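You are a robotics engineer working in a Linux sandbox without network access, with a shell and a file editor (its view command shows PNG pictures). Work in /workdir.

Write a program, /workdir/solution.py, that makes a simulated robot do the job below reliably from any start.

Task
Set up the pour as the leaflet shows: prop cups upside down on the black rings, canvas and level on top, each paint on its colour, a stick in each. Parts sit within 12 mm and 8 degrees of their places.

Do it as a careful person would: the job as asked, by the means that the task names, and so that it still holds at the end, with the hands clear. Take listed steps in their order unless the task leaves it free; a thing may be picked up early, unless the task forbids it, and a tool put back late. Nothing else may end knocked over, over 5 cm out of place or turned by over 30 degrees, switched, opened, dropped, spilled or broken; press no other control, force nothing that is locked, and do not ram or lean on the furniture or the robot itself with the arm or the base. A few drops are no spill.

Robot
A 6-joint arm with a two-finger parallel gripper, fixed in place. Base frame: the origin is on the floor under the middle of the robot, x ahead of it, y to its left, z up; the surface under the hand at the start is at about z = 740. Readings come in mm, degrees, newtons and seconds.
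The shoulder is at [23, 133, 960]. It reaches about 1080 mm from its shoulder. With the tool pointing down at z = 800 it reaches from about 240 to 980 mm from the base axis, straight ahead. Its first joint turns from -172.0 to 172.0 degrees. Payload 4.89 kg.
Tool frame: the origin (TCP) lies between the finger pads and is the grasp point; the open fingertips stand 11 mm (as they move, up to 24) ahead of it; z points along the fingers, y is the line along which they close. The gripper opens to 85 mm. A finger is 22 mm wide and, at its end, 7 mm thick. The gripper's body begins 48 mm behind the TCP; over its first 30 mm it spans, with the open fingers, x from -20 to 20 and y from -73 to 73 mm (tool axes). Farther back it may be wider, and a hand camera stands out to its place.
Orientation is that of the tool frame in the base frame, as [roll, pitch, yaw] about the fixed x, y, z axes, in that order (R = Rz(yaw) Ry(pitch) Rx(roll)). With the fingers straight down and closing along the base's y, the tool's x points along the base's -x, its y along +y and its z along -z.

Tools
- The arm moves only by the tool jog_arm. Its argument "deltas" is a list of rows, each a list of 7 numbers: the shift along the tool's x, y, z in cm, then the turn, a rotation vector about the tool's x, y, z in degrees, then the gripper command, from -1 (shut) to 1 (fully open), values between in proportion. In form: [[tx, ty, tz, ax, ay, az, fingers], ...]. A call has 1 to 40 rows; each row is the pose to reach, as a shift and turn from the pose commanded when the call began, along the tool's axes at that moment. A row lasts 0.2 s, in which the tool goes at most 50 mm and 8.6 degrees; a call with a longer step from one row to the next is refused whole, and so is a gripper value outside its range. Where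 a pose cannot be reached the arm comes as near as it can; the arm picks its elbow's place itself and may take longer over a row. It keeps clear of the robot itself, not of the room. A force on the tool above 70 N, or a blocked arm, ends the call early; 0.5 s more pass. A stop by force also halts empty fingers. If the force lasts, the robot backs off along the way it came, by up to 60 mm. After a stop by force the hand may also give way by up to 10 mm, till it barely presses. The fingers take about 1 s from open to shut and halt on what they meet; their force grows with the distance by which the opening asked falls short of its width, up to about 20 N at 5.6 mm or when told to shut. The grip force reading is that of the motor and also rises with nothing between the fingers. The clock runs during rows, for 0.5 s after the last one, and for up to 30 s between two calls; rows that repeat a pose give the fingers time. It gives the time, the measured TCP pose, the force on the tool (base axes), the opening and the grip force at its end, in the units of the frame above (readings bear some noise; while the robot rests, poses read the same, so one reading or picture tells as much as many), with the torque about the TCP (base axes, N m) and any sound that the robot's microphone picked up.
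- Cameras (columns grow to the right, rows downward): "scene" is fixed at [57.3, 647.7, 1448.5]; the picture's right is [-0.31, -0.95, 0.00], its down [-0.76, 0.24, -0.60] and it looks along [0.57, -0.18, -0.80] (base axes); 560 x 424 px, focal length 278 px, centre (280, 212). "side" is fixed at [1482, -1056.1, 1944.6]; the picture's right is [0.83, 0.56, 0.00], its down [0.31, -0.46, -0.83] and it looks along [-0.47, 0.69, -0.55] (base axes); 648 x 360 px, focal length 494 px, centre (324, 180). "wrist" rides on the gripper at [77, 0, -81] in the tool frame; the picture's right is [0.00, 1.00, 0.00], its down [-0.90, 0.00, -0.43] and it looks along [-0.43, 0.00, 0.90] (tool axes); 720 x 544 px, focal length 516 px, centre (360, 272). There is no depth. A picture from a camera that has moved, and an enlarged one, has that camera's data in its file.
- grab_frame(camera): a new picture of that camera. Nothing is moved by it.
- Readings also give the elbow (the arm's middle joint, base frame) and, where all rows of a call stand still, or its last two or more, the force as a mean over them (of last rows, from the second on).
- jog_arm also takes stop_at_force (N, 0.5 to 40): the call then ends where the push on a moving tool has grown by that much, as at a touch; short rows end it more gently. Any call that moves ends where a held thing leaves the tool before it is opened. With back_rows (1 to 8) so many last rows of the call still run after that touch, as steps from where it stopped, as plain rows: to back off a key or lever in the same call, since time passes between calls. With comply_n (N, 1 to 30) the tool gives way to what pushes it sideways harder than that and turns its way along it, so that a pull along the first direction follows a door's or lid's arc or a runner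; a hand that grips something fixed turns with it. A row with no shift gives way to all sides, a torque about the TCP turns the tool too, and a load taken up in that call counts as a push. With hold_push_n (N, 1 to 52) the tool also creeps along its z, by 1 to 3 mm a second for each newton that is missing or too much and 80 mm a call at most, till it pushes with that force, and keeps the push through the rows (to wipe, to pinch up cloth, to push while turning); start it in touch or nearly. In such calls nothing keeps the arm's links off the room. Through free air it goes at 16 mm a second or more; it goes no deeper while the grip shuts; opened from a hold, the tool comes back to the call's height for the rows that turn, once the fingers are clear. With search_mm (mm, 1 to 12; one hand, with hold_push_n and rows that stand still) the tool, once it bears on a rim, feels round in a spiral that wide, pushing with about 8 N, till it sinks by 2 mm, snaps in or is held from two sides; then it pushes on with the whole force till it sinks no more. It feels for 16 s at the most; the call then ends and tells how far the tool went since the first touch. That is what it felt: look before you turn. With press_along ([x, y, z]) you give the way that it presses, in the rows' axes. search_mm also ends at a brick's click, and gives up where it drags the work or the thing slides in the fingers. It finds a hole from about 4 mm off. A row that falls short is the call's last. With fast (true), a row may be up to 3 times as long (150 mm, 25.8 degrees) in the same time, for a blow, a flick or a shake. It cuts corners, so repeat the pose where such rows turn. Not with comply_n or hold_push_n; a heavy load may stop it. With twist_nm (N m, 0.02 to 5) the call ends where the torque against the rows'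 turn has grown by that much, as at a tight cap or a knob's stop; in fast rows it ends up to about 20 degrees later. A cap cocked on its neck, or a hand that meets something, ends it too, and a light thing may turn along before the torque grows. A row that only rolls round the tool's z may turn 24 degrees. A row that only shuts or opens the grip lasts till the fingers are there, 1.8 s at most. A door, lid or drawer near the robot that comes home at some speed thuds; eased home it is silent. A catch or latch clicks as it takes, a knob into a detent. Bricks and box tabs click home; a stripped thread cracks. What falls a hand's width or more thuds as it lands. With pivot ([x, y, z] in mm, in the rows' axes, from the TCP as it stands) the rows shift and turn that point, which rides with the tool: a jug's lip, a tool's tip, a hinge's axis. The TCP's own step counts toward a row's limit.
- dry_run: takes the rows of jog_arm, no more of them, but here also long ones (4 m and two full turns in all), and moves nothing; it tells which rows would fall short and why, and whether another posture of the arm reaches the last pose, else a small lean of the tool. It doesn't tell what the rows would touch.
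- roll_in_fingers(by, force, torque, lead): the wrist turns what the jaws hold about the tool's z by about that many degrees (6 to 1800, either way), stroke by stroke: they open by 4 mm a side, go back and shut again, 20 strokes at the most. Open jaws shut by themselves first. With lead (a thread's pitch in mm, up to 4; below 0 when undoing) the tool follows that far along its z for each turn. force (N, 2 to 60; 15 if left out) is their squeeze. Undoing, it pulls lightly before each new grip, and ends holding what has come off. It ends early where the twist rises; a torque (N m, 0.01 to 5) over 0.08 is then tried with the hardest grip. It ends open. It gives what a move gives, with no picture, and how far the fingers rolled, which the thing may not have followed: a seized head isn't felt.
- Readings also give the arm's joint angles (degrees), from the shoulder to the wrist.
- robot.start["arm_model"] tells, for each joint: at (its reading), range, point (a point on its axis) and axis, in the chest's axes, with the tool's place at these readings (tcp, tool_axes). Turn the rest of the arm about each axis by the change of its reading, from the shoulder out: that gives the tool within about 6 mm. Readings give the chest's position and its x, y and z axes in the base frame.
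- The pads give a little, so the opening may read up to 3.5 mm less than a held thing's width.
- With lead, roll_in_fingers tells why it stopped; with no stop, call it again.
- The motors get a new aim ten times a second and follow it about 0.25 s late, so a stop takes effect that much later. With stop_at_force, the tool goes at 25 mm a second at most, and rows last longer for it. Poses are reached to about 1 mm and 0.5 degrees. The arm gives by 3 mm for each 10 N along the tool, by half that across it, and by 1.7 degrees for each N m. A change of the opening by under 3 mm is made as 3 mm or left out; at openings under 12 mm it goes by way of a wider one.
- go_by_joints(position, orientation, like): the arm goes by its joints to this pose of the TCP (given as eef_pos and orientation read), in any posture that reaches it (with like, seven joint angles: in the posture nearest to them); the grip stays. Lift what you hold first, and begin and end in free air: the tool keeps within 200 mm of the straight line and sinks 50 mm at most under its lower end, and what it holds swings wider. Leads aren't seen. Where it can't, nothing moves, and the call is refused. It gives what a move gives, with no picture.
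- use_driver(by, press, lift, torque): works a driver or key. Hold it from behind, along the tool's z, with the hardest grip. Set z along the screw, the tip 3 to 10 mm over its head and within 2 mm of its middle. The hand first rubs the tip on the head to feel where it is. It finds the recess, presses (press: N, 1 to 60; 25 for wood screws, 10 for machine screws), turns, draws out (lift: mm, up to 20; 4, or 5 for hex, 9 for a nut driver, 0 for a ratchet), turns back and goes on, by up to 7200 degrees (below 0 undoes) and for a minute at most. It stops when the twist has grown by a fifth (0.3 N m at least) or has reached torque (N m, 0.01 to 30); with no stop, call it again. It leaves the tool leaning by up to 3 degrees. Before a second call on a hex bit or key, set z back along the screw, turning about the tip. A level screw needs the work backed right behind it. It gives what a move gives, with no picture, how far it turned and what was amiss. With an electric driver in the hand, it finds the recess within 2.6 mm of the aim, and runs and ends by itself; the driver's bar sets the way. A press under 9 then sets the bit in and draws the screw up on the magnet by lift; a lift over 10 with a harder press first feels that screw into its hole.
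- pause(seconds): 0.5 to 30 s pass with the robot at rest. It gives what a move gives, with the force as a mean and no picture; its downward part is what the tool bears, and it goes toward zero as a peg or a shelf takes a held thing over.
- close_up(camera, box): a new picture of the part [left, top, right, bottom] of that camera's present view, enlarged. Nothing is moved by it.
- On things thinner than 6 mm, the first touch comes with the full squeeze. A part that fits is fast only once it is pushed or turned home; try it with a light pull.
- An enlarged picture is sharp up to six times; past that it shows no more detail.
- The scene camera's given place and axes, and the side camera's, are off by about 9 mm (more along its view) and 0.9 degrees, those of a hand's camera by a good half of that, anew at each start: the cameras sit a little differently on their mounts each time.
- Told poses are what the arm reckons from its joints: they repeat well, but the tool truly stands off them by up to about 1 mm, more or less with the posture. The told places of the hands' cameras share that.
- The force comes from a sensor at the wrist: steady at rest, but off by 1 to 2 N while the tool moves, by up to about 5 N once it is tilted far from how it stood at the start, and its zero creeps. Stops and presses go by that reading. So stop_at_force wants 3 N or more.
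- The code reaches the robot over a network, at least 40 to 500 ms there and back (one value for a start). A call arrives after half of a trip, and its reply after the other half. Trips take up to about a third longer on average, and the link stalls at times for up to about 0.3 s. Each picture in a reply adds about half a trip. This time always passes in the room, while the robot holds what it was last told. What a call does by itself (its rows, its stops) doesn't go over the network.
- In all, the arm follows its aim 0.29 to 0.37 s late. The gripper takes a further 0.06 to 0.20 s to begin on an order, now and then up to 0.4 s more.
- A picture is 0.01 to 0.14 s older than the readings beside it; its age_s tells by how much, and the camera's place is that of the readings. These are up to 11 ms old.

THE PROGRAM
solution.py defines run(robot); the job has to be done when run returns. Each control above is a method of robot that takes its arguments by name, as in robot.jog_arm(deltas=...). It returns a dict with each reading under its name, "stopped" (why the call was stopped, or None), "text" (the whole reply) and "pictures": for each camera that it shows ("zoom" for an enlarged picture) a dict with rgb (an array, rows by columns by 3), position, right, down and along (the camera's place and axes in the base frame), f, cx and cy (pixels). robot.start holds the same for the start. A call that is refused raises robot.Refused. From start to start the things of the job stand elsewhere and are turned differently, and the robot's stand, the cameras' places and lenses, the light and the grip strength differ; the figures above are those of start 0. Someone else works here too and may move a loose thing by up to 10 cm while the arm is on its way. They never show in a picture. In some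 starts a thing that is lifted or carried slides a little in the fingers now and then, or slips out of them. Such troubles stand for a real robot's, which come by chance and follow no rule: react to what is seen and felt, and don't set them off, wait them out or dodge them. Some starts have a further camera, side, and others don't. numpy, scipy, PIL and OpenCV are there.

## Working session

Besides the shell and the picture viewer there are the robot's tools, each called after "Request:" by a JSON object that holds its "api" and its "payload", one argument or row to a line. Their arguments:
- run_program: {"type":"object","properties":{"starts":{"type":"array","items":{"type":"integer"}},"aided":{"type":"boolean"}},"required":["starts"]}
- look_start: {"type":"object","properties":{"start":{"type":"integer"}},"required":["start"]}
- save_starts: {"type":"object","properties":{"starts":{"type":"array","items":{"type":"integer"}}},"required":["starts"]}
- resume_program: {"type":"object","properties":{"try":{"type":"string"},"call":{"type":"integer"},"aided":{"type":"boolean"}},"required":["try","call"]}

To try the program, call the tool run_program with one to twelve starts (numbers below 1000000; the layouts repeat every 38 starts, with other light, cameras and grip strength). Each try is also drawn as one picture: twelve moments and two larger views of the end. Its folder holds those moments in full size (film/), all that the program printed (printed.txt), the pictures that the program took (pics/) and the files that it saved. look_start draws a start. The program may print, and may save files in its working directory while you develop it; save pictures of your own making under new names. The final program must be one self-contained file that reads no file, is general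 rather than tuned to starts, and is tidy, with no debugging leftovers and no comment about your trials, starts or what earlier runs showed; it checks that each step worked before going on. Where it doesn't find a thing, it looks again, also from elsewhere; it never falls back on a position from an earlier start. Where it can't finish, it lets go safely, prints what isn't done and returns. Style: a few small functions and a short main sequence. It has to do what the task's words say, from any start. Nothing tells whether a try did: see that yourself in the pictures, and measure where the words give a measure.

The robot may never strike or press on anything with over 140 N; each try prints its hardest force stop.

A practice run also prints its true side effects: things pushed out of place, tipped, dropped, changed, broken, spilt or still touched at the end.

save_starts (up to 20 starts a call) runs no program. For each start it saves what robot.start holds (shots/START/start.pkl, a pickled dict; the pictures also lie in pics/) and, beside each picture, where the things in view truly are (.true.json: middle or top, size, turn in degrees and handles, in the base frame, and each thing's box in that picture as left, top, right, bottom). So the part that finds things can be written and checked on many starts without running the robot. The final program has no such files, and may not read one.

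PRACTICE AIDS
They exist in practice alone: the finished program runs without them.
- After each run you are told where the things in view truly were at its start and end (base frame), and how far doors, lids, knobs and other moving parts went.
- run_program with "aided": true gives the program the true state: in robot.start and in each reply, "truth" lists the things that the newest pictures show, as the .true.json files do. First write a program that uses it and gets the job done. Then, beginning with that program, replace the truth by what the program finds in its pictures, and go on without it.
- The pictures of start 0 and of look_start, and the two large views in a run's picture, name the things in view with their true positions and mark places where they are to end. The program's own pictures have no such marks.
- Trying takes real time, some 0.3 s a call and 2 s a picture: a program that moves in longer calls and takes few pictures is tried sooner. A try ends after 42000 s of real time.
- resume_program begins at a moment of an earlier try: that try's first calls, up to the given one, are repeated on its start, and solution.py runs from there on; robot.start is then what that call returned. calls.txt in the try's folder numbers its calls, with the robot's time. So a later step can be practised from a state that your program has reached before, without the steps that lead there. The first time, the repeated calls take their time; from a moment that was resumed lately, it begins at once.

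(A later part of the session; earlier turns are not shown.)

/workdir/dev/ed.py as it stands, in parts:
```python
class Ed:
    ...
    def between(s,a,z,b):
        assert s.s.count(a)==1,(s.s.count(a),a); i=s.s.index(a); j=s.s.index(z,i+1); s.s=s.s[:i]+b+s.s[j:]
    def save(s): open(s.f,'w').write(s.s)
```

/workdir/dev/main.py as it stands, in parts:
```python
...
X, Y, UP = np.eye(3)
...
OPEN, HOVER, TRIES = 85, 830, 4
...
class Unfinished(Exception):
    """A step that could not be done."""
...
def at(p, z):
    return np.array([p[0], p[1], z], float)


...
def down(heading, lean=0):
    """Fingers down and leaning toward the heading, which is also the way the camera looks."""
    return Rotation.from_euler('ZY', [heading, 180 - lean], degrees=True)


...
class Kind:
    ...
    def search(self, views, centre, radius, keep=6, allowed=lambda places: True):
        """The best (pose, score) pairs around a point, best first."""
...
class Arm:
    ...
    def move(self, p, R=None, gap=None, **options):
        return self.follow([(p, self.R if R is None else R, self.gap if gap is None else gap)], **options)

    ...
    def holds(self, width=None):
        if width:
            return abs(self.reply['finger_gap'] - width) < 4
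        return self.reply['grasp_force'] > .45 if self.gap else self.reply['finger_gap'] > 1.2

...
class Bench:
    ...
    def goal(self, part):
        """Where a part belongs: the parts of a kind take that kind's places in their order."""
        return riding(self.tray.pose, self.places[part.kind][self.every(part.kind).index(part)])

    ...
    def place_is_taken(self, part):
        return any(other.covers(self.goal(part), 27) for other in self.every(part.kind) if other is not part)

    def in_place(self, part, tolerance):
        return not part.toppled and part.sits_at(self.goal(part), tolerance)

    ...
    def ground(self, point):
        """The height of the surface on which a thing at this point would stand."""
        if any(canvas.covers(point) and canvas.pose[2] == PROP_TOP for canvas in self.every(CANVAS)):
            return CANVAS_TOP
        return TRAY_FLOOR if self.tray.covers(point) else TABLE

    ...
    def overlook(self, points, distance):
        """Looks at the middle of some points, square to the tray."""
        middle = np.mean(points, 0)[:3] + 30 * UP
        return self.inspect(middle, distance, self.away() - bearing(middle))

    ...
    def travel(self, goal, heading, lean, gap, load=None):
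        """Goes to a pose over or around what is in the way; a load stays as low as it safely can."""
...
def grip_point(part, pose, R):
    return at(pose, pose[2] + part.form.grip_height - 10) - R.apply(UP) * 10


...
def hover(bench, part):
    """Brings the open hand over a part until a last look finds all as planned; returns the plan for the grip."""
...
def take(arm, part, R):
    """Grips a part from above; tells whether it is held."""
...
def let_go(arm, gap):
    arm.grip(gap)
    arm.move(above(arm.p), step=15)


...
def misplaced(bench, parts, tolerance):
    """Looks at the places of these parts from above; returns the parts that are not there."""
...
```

```bash
cd /workdir; sed -n 740,1100p dev/main.py
```

```text
        form, goal, expected = part.form, bench.goal(part), {other: other.pose.copy() for other in bench.parts}
        (heading, lean), last = plan_grip(bench, part)
        p = above(grip_point(part, part.pose, down(heading, lean)))
        bench.travel(p, heading, lean / 2 if part.toppled else lean, max(form.entry_gap, 60))
        bench.arm.move(p)
        view, seen = bench.look()
        if part not in seen:
            bench.seek(part)
            continue
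        if part.form is PAINT:
            bench.match_colour(part, [view])
        if part.form is form and apart(goal, bench.goal(part)) < 5 and all(other.sits_at(expected[other]) for other in seen):
            return (heading + (wrap(part.pose[3] - expected[part][3], 180) if form.symmetry else 0), lean), last
    raise Unfinished(f'the {part.name} cannot be approached')


def take(arm, part, R):
    """Grips a part from above; tells whether it is held."""
    p = grip_point(part, part.pose, R)
    arm.move(at(p, arm.p[2]), R, part.kind.entry_gap)
    if not arm.move(p, step=10, stop_at_force=5):
        return False
    arm.grip(part.form.grip_gap)
    return arm.holds()


def let_go(arm, gap):
    arm.grip(gap)
    arm.move(above(arm.p), step=15)


def put(bench, part):
    """Looks over the way and carries a cup or the level to its place, until a close look finds it there."""
    arm = bench.arm
    for _ in range(TRIES + 2):
        if not bench.in_place(part, 5):
            bench.overlook([part.pose, bench.goal(part)], 400)
        first, last = hover(bench, part)
        if bench.in_place(part, 5) or bench.place_is_taken(part):
            return
        if take(arm, part, down(*first)):
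            p, part.pose[3] = grip_point(part, bench.goal(part), down(*last)), first[0]
            bench.travel(p + 14 * UP, *last, arm.gap, part)
            if arm.holds():
                arm.move(p + 14 * UP, step=15)
                arm.move(p - UP, step=1.5, stop_at_force=3)
                part.pose = bench.goal(part)
            else:
                part.pose[:3] = at(arm.p, bench.ground(arm.p))
            part.toppled = False
        let_go(arm, part.kind.entry_gap)
    raise Unfinished(f'the {part.name} does not stay in its place')


def misplaced(bench, parts, tolerance):
    """Looks at the places of these parts from above; returns the parts that are not there."""
    view, seen = bench.overlook([bench.goal(part) for part in parts], 340)
    for part in parts:
        if part not in seen and not bench.track(part, view):
            bench.seek(part)
    return [part for part in parts if not bench.in_place(part, tolerance)]


def put_all(bench, kind):
    """Puts the parts of a kind in their places, until one look finds them all there."""
    parts = left = bench.every(kind)
    for _ in range(TRIES):
        for part in left:
            put(bench, part)
        left = misplaced(bench, parts, 7)
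        if not left:
            return
    raise Unfinished(f'the {left[0].name} does not stay in its place')


# ---------------------------------------------------------------- canvas

def overhang(bench, canvas):
    """How far the canvas lies to the left of its block's middle."""
    return (canvas.pose - bench.every(BLOCK)[0].pose)[:3] @ unit(bench.away(canvas.pose) + 90)


def slide_canvas(bench):
    """Pushes the canvas along its block, off the tray and far enough for a finger to pass under it."""
    arm, canvas = bench.arm, bench.every(CANVAS)[0]
    for _ in range(TRIES):
        bench.face(canvas)
        if overhang(bench, canvas) > 17:
            return
        heading = bench.away(canvas.pose) + 90
        touch = at(canvas.pose[:3] - unit(heading) * 112.5, BLOCK_TOP + 15)
        bench.travel(at(touch - unit(heading) * 10, HOVER), heading, 0, OPEN)
        if arm.move(touch - unit(heading) * 10, step=10, stop_at_force=5):
            arm.move(touch + unit(heading) * (22 - overhang(bench, canvas)), step=4, stop_at_force=10)
            canvas.pose[:2] += (arm.p - touch)[:2]
            arm.move(arm.p - unit(heading) * 6)
        arm.move(at(arm.p, HOVER))
    raise Unfinished('the canvas does not slide on its block')


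def jaws(bench, pose, offset, skew, tilt, lift, gap, depth=24):
    """The hand on the canvas's near edge, which rests on the lower pad, lifted by so much."""
    heading = bench.away(pose)
    R = down(heading, 90 - tilt) * Rotation.from_euler('ZY', [90, skew], degrees=True)
    rest = pose[:3] - unit(heading) * 76 + unit(heading + 90) * offset + UP * lift
    return rest + R.apply([0, gap / 2, depth - fingertip(gap)]), R, gap


def plan_canvas_grip(bench, canvas, goal):
    """A place on the near edge, beside the block, and the least skew with which the arm gets there."""
    for skew in range(0, 41, 5):
        offset = 54 - overhang(bench, canvas) + skew / 4 if canvas.pose[2] < PROP_TOP else 0
        poses = [jaws(bench, pose, offset, skew, 8, lift, OPEN, depth)
                 for pose in (canvas.pose, goal) for lift, depth in ((90, -30), (-3, -30), (-3, 24), (60, 24))]
        if all(bench.arm.reaches(p, R, HAND_LEVEL) for p, R, _ in poses) and bench.arm.can_follow(poses):
            return offset, skew
    raise Unfinished('the canvas is out of reach')


def take_canvas(bench, pose, grip):
    """Slides the hand over the canvas's near edge and shuts it while rising; tells whether the canvas is held."""
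    arm, (front, R, _) = bench.arm, jaws(bench, pose, *grip, 8, -3, OPEN, -20)
    if not (arm.follow([(at(front, 910), R, OPEN), (front, R, OPEN)], 25)
            and arm.follow([jaws(bench, pose, *grip, 8, -3, OPEN)], 8, stop_at_force=6)):
        return False
    arm.follow([jaws(bench, pose, *grip, 8, min(20, 2.3 * k - 3), OPEN - 5 * k) for k in range(1, 14)])
    arm.move(jaws(bench, pose, *grip, 8, 20, 17)[0], gap=0)
    arm.grip(0)
    return arm.holds(17)


def carry_canvas(bench, canvas, goal):
    """Lays the canvas on the props with a level hand, and backs out."""
    arm, grip = bench.arm, plan_canvas_grip(bench, canvas, goal)
    if take_canvas(bench, canvas.pose, grip):
        over_props, R, _ = jaws(bench, goal, *grip, 5, 45, 17, 22)
        if arm.move(at(arm.p, 850), step=10) and arm.move(over_props, R, step=20, turn=4) and arm.holds():
            arm.move(over_props - 24 * UP, step=10)
            arm.move(over_props - 33 * UP, step=1, stop_at_force=3)
        elif arm.holds():
            raise Unfinished('the way is blocked')
        canvas.pose = min(canvas.pose, goal.copy(), key=lambda pose: apart(pose, arm.p))
    if not arm.gap:
        arm.follow([(arm.p + UP * max(0, k - 8), arm.R, 17 + 4 * k) for k in range(1, 12)])
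    arm.move(arm.p - arm.R.apply(UP) * 45, step=10)
    p, turn = arm.forward(HAND_LEVEL)[:2]
    arm.follow([(at(arm.p, 880), arm.R, arm.gap), (p, Rotation.from_matrix(turn), OPEN)])


def lay_canvas(bench):
    arm, canvas, halfway = bench.arm, bench.every(CANVAS)[0], .6 * HAND_DOWN + .4 * HAND_LEVEL
    for _ in range(TRIES):
        if canvas.pose[2] == BLOCK_TOP:
            slide_canvas(bench)
        for hidden in bench.every(PROP) + [bench.tray]:
            hidden.tracked = False
        bench.travel(at(unit(55) * 520, 1120), 55, 0, OPEN)
        arm.swing(halfway, HAND_LEVEL)
        carry_canvas(bench, canvas, bench.goal(canvas))
        arm.swing(halfway, HAND_DOWN)
        bench.face(canvas)
        if bench.in_place(canvas, 7):
            canvas.tracked = False
            return
    raise Unfinished('the canvas does not lie square on the props')


# ---------------------------------------------------------------- sticks

def draw_stick(bench, cup):
    """Draws the next stick out of the holder; returns it and the hand's lean against it, if it is held."""
    arm, holder = bench.arm, bench.every(HOLDER)[0]
    bench.full_slots.sort(key=lambda slot: apart(riding(holder.pose, slot), bench.tray.pose))
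    stick, heading = bench.sticks()[0], bench.away(holder.pose)
    lean = next((lean for lean in range(8, 41, 4) if arm.reaches(at(stick.pose, 925), down(heading, lean))
                 and arm.reaches(at(cup.pose[:3] + 30 * unit(bench.away()), 900), down(bench.away(), lean - 20))), 40)
    p = above(grip_point(stick, stick.pose, down(heading, lean)))
    bench.travel(p, heading, lean, 50)
    arm.move(p)
    stick.pose, score = STICK.search([bench.look()[0]], stick.pose, 9, 1)[0]
    if score > SURE and take(arm, stick, arm.R) and arm.holds(10) and arm.move(arm.p + UP * 45, step=10):
        stick.pose[2] += 45
        del bench.full_slots[0]
        return stick, lean


def count_sticks(bench):
    holder = bench.every(HOLDER)[0]
    view = bench.face(holder)
    bench.full_slots = [slot for slot in SLOTS if STICK.search([view], riding(holder.pose, slot), 6, 1)[0][1] > SURE]


def find_fallen_stick(bench, places):
    """The two ends of a stick near one of these places that is neither in the holder nor set in a cup."""
    tops = ([stick.pose[:3] + 114 * UP for stick in bench.sticks()]
            + [placed(stick_ends(54), stick.pose)[1] for stick in bench.every(STIRRER)])
    for place in places:
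        views = [bench.inspect(at(place, TABLE), 380, turn)[0] for turn in (70, 0, -70)]
        found = [(score, placed(stick_ends(pitch), pose)) for pitch, kind in FALLEN.items()
                 for pose, score in kind.search(views, at(place, TABLE + 2), 140, 4)]
        for score, ends in sorted(found, key=lambda pair: -pair[0]):
            if score > .48 and all(np.linalg.norm(ends[1] - top) > 22 for top in tops):
                return ends
    raise Unfinished('a stick that fell cannot be found')


def pinches(bench, ends):
    """Each way to pinch a fallen stick near an end, so that a hand leaning by at most 52 degrees holds it upright."""
    for length, (foot, top) in product((104, 84), (ends[::1], ends[::-1])):
        axis = (top - foot) / 114
        spot, slant = foot + axis * length, np.degrees(np.arccos(axis[2]))
        leans = [lean for lean in range(-48, 41, 8) if 0 <= lean + slant <= 52]
        grip = Part('stick', STICK, np.r_[at(spot, max(spot[2], 763)) - 102 * UP, 0])
        for heading, lean in islice(bench.stances(grip, grip.pose, [bearing(axis)], leans), 1):
            yield foot, at(spot, max(spot[2], 754)) - 10 * down(heading, lean).apply(UP), heading, lean, slant


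def pick_up_stick(bench, ends, choice):
    """Pinches a fallen stick; returns it and the hand's lean against it, if it is held."""
    arm, ways = bench.arm, list(pinches(bench, ends))
    if not ways:
        raise Unfinished('a stick that fell is out of reach')
    foot, p, heading, lean, slant = ways[choice % len(ways)]
    bench.travel(above(p), heading, lean, STICK.entry_gap)
    arm.move(above(p))
    if arm.move(p + 16 * UP, step=10, stop_at_force=5):
        for gap in (15, 7, 0):
            arm.move(p, step=1.5, stop_at_force=4)
            arm.grip(gap)
        if arm.holds():
            return Part('stick', STICK, np.r_[foot, 0]), lean + slant


def stand_stick(bench, stick, lean, cup):
    """Lowers the held stick into a cup and leans it on the rim; tells whether it is seen there."""
    arm, heading, across = bench.arm, bench.away(), unit(bench.tray.pose[3] + 90)
    foot, sense = arm.R.inv().apply(stick.pose[:3] - arm.p), np.sign(across @ unit(heading))

    def holding(rise, tilt):
        R = down(heading, min(lean - sense * tilt, 56))
        return cup.pose[:3] + UP * (3 + rise) - 11 * across - R.apply(foot), R, 0

    if not bench.travel(holding(68, 0)[0], heading, lean, 0, stick):
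        return False
    arm.follow([holding(68, 0), holding(14, 0)], 15)
    arm.follow([holding(14 - 2 * k, 5 * k) for k in range(1, 5)])
    arm.follow([holding(0, 20)], 1, stop_at_force=3)
    arm.grip(30)
    arm.move(arm.p + UP * 40, gap=60, step=15)
    expected = riding(np.r_[cup.pose[:3], bench.tray.pose[3]], 22 * Y)
    for look in (bench.look, partial(bench.inspect, cup.pose, 330)):
        pose, score = STIRRER.search([look()[0]], expected, 12)[0]
        if score > SURE:
            bench.parts.append(Part('stick', STIRRER, pose, False))
            return True
    return False


def add_stick(bench, cup):
    """Gets a stick into the cup: a fallen one if there is any, else the next from the holder."""
    places = [cup.pose, bench.every(HOLDER)[0].pose]
    for attempt in range(TRIES + 2):
        if len(bench.full_slots) + len(bench.every(STIRRER)) < len(SLOTS):
            held = pick_up_stick(bench, find_fallen_stick(bench, places), attempt - 1)
        else:
            held = draw_stick(bench, cup)
        if held and stand_stick(bench, *held, cup):
            return
        places.insert(0, bench.arm.p)
        let_go(bench.arm, STICK.entry_gap)
        count_sticks(bench)
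    raise Unfinished('a stick does not stay in its cup')


def add_sticks(bench):
    for cup in bench.every(PAINT):
        add_stick(bench, cup)


# ---------------------------------------------------------------- the job

def look_over(bench):
    """A last look at the canvas and the level, and at the paints with their sticks."""
    wrong = misplaced(bench, bench.every(CANVAS) + bench.every(LEVEL), 11) + misplaced(bench, bench.every(PAINT), 11)
    view = bench.photo()
    wrong += [stick for stick in bench.every(STIRRER) if STIRRER.search([view], stick.pose, 6, 1)[0][1] < SURE]
    if wrong:
        raise Unfinished(f"these are out of place: {', '.join(part.name for part in wrong)}")


def withdraw(arm):
    """Sets down whatever is still held and takes the hand clear."""
    if arm.gap < 55 and arm.holds():
        arm.move(at(arm.p, TABLE + 25), step=5, stop_at_force=3)
        arm.grip(arm.reply['finger_gap'] + 20)
    arm.move(arm.p - arm.R.apply(UP) * 50, step=15)
    arm.move(at(arm.p * .9, max(arm.p[2], 1000)))


STEPS = {'finding the parts': survey,
         'making room at the rings': slide_canvas,
         'props on the rings': partial(put_all, kind=PROP),
         'canvas on the props': lay_canvas,
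         'level on the canvas': partial(put_all, kind=LEVEL),
         'paints on their colours': partial(put_all, kind=PAINT),
         'a stick in each paint': add_sticks,
         'last look': look_over}


def run(robot):
    bench, to_do = Bench(robot), list(STEPS)
    try:
        for name, step in STEPS.items():
            step(bench)
            to_do.remove(name)
        print('The pour is set up.')
    except (Unfinished, robot.Refused) as trouble:
        print(f"Stopped because {trouble}. Not done: {'; '.join(to_do)}.")
    withdraw(bench.arm)
```

```bash
cd /workdir/dev && cat ed.py && python3 - <<'E'
from ed import Ed
rep=Ed()
rep.between('def put(bench, part):','def misplaced(', '''def carry(bench, part, first, last):
    """Carries the held part to its place and sets it down; tells whether it stayed in the hand."""
    arm = bench.arm
    p, part.pose[3] = grip_point(part, bench.goal(part), down(*last)), first[0]
    bench.travel(p + 14 * UP, *last, arm.gap, part)
    part.toppled = False
    if not arm.holds():
        part.pose[:3] = at(arm.p, bench.ground(arm.p))
        return False
    arm.move(p + 14 * UP, step=15)
    arm.move(p - UP, step=1.5, stop_at_force=3)
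    part.pose = bench.goal(part)
    return True


def put(bench, part):
    """Looks over the way and brings a cup or the level to its place, until a close look finds it there."""
    set_down = False
    for _ in range(TRIES + 2):
        if not set_down:
            bench.overlook([part.pose, bench.goal(part)], 400)
        first, last = hover(bench, part)
        if bench.in_place(part, 5) or bench.place_is_taken(part):
            return
        set_down = take(bench.arm, part, down(*first)) and carry(bench, part, first, last)
        let_go(bench.arm, part.kind.entry_gap)
    raise Unfinished(f'the {part.name} does not stay in its place')


''')
rep.save()
E
diff main_v042.py main.py; python3 -m pyflakes main.py 2>&1 | head; ls /workdir; ls /workdir/* -d | head -30
```

```text
class Ed:
    def __init__(s,f='/workdir/dev/main.py'): s.f=f; s.s=open(f).read()
    def __call__(s,a,b):
        assert s.s.count(a)==1,(s.s.count(a),a); s.s=s.s.replace(a,b)
    def between(s,a,z,b):
        assert s.s.count(a)==1,(s.s.count(a),a); i=s.s.index(a); j=s.s.index(z,i+1); s.s=s.s[:i]+b+s.s[j:]
    def save(s): open(s.f,'w').write(s.s)
771,772c771,772
< def put(bench, part):
<     """Looks over the way and carries a cup or the level to its place, until a close look finds it there."""
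---
> def carry(bench, part, first, last):
>     """Carries the held part to its place and sets it down; tells whether it stayed in the hand."""
773a774,788
>     p, part.pose[3] = grip_point(part, bench.goal(part), down(*last)), first[0]
>     bench.travel(p + 14 * UP, *last, arm.gap, part)
>     part.toppled = False
>     if not arm.holds():
>         part.pose[:3] = at(arm.p, bench.ground(arm.p))
>         return False
>     arm.move(p + 14 * UP, step=15)
>     arm.move(p - UP, step=1.5, stop_at_force=3)
>     part.pose = bench.goal(part)
>     return True
> 
> 
> def put(bench, part):
>     """Looks over the way and brings a cup or the level to its place, until a close look finds it there."""
>     set_down = False
775c790
<         if not bench.in_place(part, 5):
---
>         if not set_down:
780,790c795,796
<         if take(arm, part, down(*first)):
<             p, part.pose[3] = grip_point(part, bench.goal(part), down(*last)), first[0]
<             bench.travel(p + 14 * UP, *last, arm.gap, part)
<             if arm.holds():
<                 arm.move(p + 14 * UP, step=15)
<                 arm.move(p - UP, step=1.5, stop_at_force=3)
<                 part.pose = bench.goal(part)
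<             else:
<                 part.pose[:3] = at(arm.p, bench.ground(arm.p))
<             part.toppled = False
<         let_go(arm, part.kind.entry_gap)
---
>         set_down = take(bench.arm, part, down(*first)) and carry(bench, part, first, last)
>         let_go(bench.arm, part.kind.entry_gap)
python3.13: No module named pyflakes
dev
pics
runs
shots
solution.py
start0
/workdir/dev
/workdir/pics
/workdir/runs
/workdir/shots
/workdir/solution.py
/workdir/start0
```

```bash
cd /workdir; d=$(ls -d */042_start169* 2>/dev/null | head -1); echo $d; ls $d; sed -n 1,70p $d/calls.txt | cut -c1-220; cat dev/slips.py; cat dev/fakeall.sh
```

```text
runs/042_start169
calls.txt
film
film.png
log.txt
pics
printed.txt
solution.py
1 1.5 s jog_arm
2 6.8 s jog_arm
3 6.9 s grab_frame
4 10.7 s jog_arm
5 10.8 s grab_frame
6 14.5 s jog_arm
7 14.6 s grab_frame
8 18.3 s jog_arm
9 18.4 s grab_frame
10 22.1 s jog_arm
11 22.2 s grab_frame
12 26.0 s jog_arm
13 26.1 s grab_frame
14 37.0 s jog_arm
15 37.1 s grab_frame
16 46.1 s jog_arm
17 47.2 s jog_arm
18 47.3 s grab_frame
19 82.9 s jog_arm
20 83.0 s grab_frame
21 89.7 s jog_arm
22 92.0 s jog_arm
23 94.5 s jog_arm
24 95.6 s jog_arm
25 96.9 s jog_arm
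26 102.8 s jog_arm
27 102.9 s grab_frame
28 106.9 s jog_arm
29 107.0 s grab_frame
30 111.3 s jog_arm
31 112.5 s jog_arm
32 112.6 s grab_frame
33 113.9 s jog_arm
34 116.9 s jog_arm
35 125.0 s jog_arm
36 125.9 s jog_arm
37 127.0 s pause
38 128.1 s pause
39 132.2 s jog_arm
40 133.6 s jog_arm
41 134.7 s pause
42 135.8 s pause
43 137.3 s jog_arm
44 139.4 s jog_arm
45 140.5 s jog_arm
46 140.7 s grab_frame
47 145.2 s jog_arm
48 146.3 s jog_arm
49 146.4 s grab_frame
50 150.0 s jog_arm
51 151.1 s jog_arm
52 151.2 s grab_frame
53 152.6 s jog_arm
54 155.5 s jog_arm
55 162.0 s jog_arm
56 162.9 s jog_arm
57 164.0 s pause
58 165.2 s pause
59 169.5 s jog_arm
60 170.6 s jog_arm
61 173.7 s jog_arm
62 175.0 s jog_arm
63 176.1 s pause
64 177.2 s pause
65 178.9 s jog_arm
66 181.1 s jog_arm
67 182.2 s jog_arm
68 182.3 s grab_frame
69 186.4 s jog_arm
70 186.5 s grab_frame
import sys,glob,re
for run in sys.argv[1:]:
    out=[]; n=0
    for d in sorted(glob.glob('/workdir/runs/%s*'%run)):
        L=open(d+'/log.txt').read().split('\n'); n+=1; lost=[]
        strong=max([float(x) for l in L for x in re.findall(r' g[\d.]+/([\d.]+)',l)])
        for a,b in zip(L,L[1:]):
            m=re.search(r'^(\d+) .* put/(travel|move) .* g([\d.]+)/([\d.]+)',a)
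            if m and 'let_go' in b and m.group(2)=='travel': lost.append('%s%s'%('prop' if float(m.group(3))<46.5 else 'paint',m.group(1)))
        if lost: out.append('%s(%.0fN):%s'%(d.split('start')[1],strong,','.join(lost)))
    print(run,n,'starts',out)
cd /workdir; export OMP_NUM_THREADS=1 OPENBLAS_NUM_THREADS=1 MALLOC_TRIM_THRESHOLD_=1000000000 MALLOC_MMAP_THRESHOLD_=1000000000
(python dev/fake.py $(seq $1 2 $2) > /tmp/a.txt 2>&1 &  python dev/fake.py $(seq $(($1+1)) 2 $2) > /tmp/b.txt 2>&1; wait); cat /tmp/a.txt /tmp/b.txt | sort -n > /tmp/fake_$1.txt; wc -l < /tmp/fake_$1.txt; grep -E "FAIL|short|Error" /tmp/fake_$1.txt | cut -c1-220
```

```bash
cd /workdir && python3 - <<'E'
import ast,collections
src=open('dev/main.py').read(); t=ast.parse(src)
used=collections.Counter(n.id for n in ast.walk(t) if isinstance(n,ast.Name) and isinstance(n.ctx,ast.Load))
used.update(n.attr for n in ast.walk(t) if isinstance(n,ast.Attribute) and isinstance(n.ctx,ast.Load))
defs=[]
for n in ast.walk(t):
    if isinstance(n,(ast.FunctionDef,ast.ClassDef)): defs.append(n.name)
    if isinstance(n,ast.Name) and isinstance(n.ctx,ast.Store): defs.append(n.id)
    if isinstance(n,(ast.Import,ast.ImportFrom)): defs+= [a.asname or a.name for a in n.names]
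print('unused:',sorted({d for d in defs if not used[d]}))
print('longest line',max(map(len,src.split('\n'))))
import re
print([l for l in src.split('\n') if re.search(r'open\(|imwrite|truth|print\(',l)])
E
time bash dev/fakeall.sh 0 37; cp dev/main.py solution.py; cp dev/main.py dev/main_v043.py
```

```text
unused: ['_', '__init__']
longest line 140
["        print('The pour is set up.')", '        print(f"Stopped because {trouble}. Not done: {\'; \'.join(to_do)}.")']
38
real	4m31.610s
user	8m48.206s
sys	0m0.434s
```

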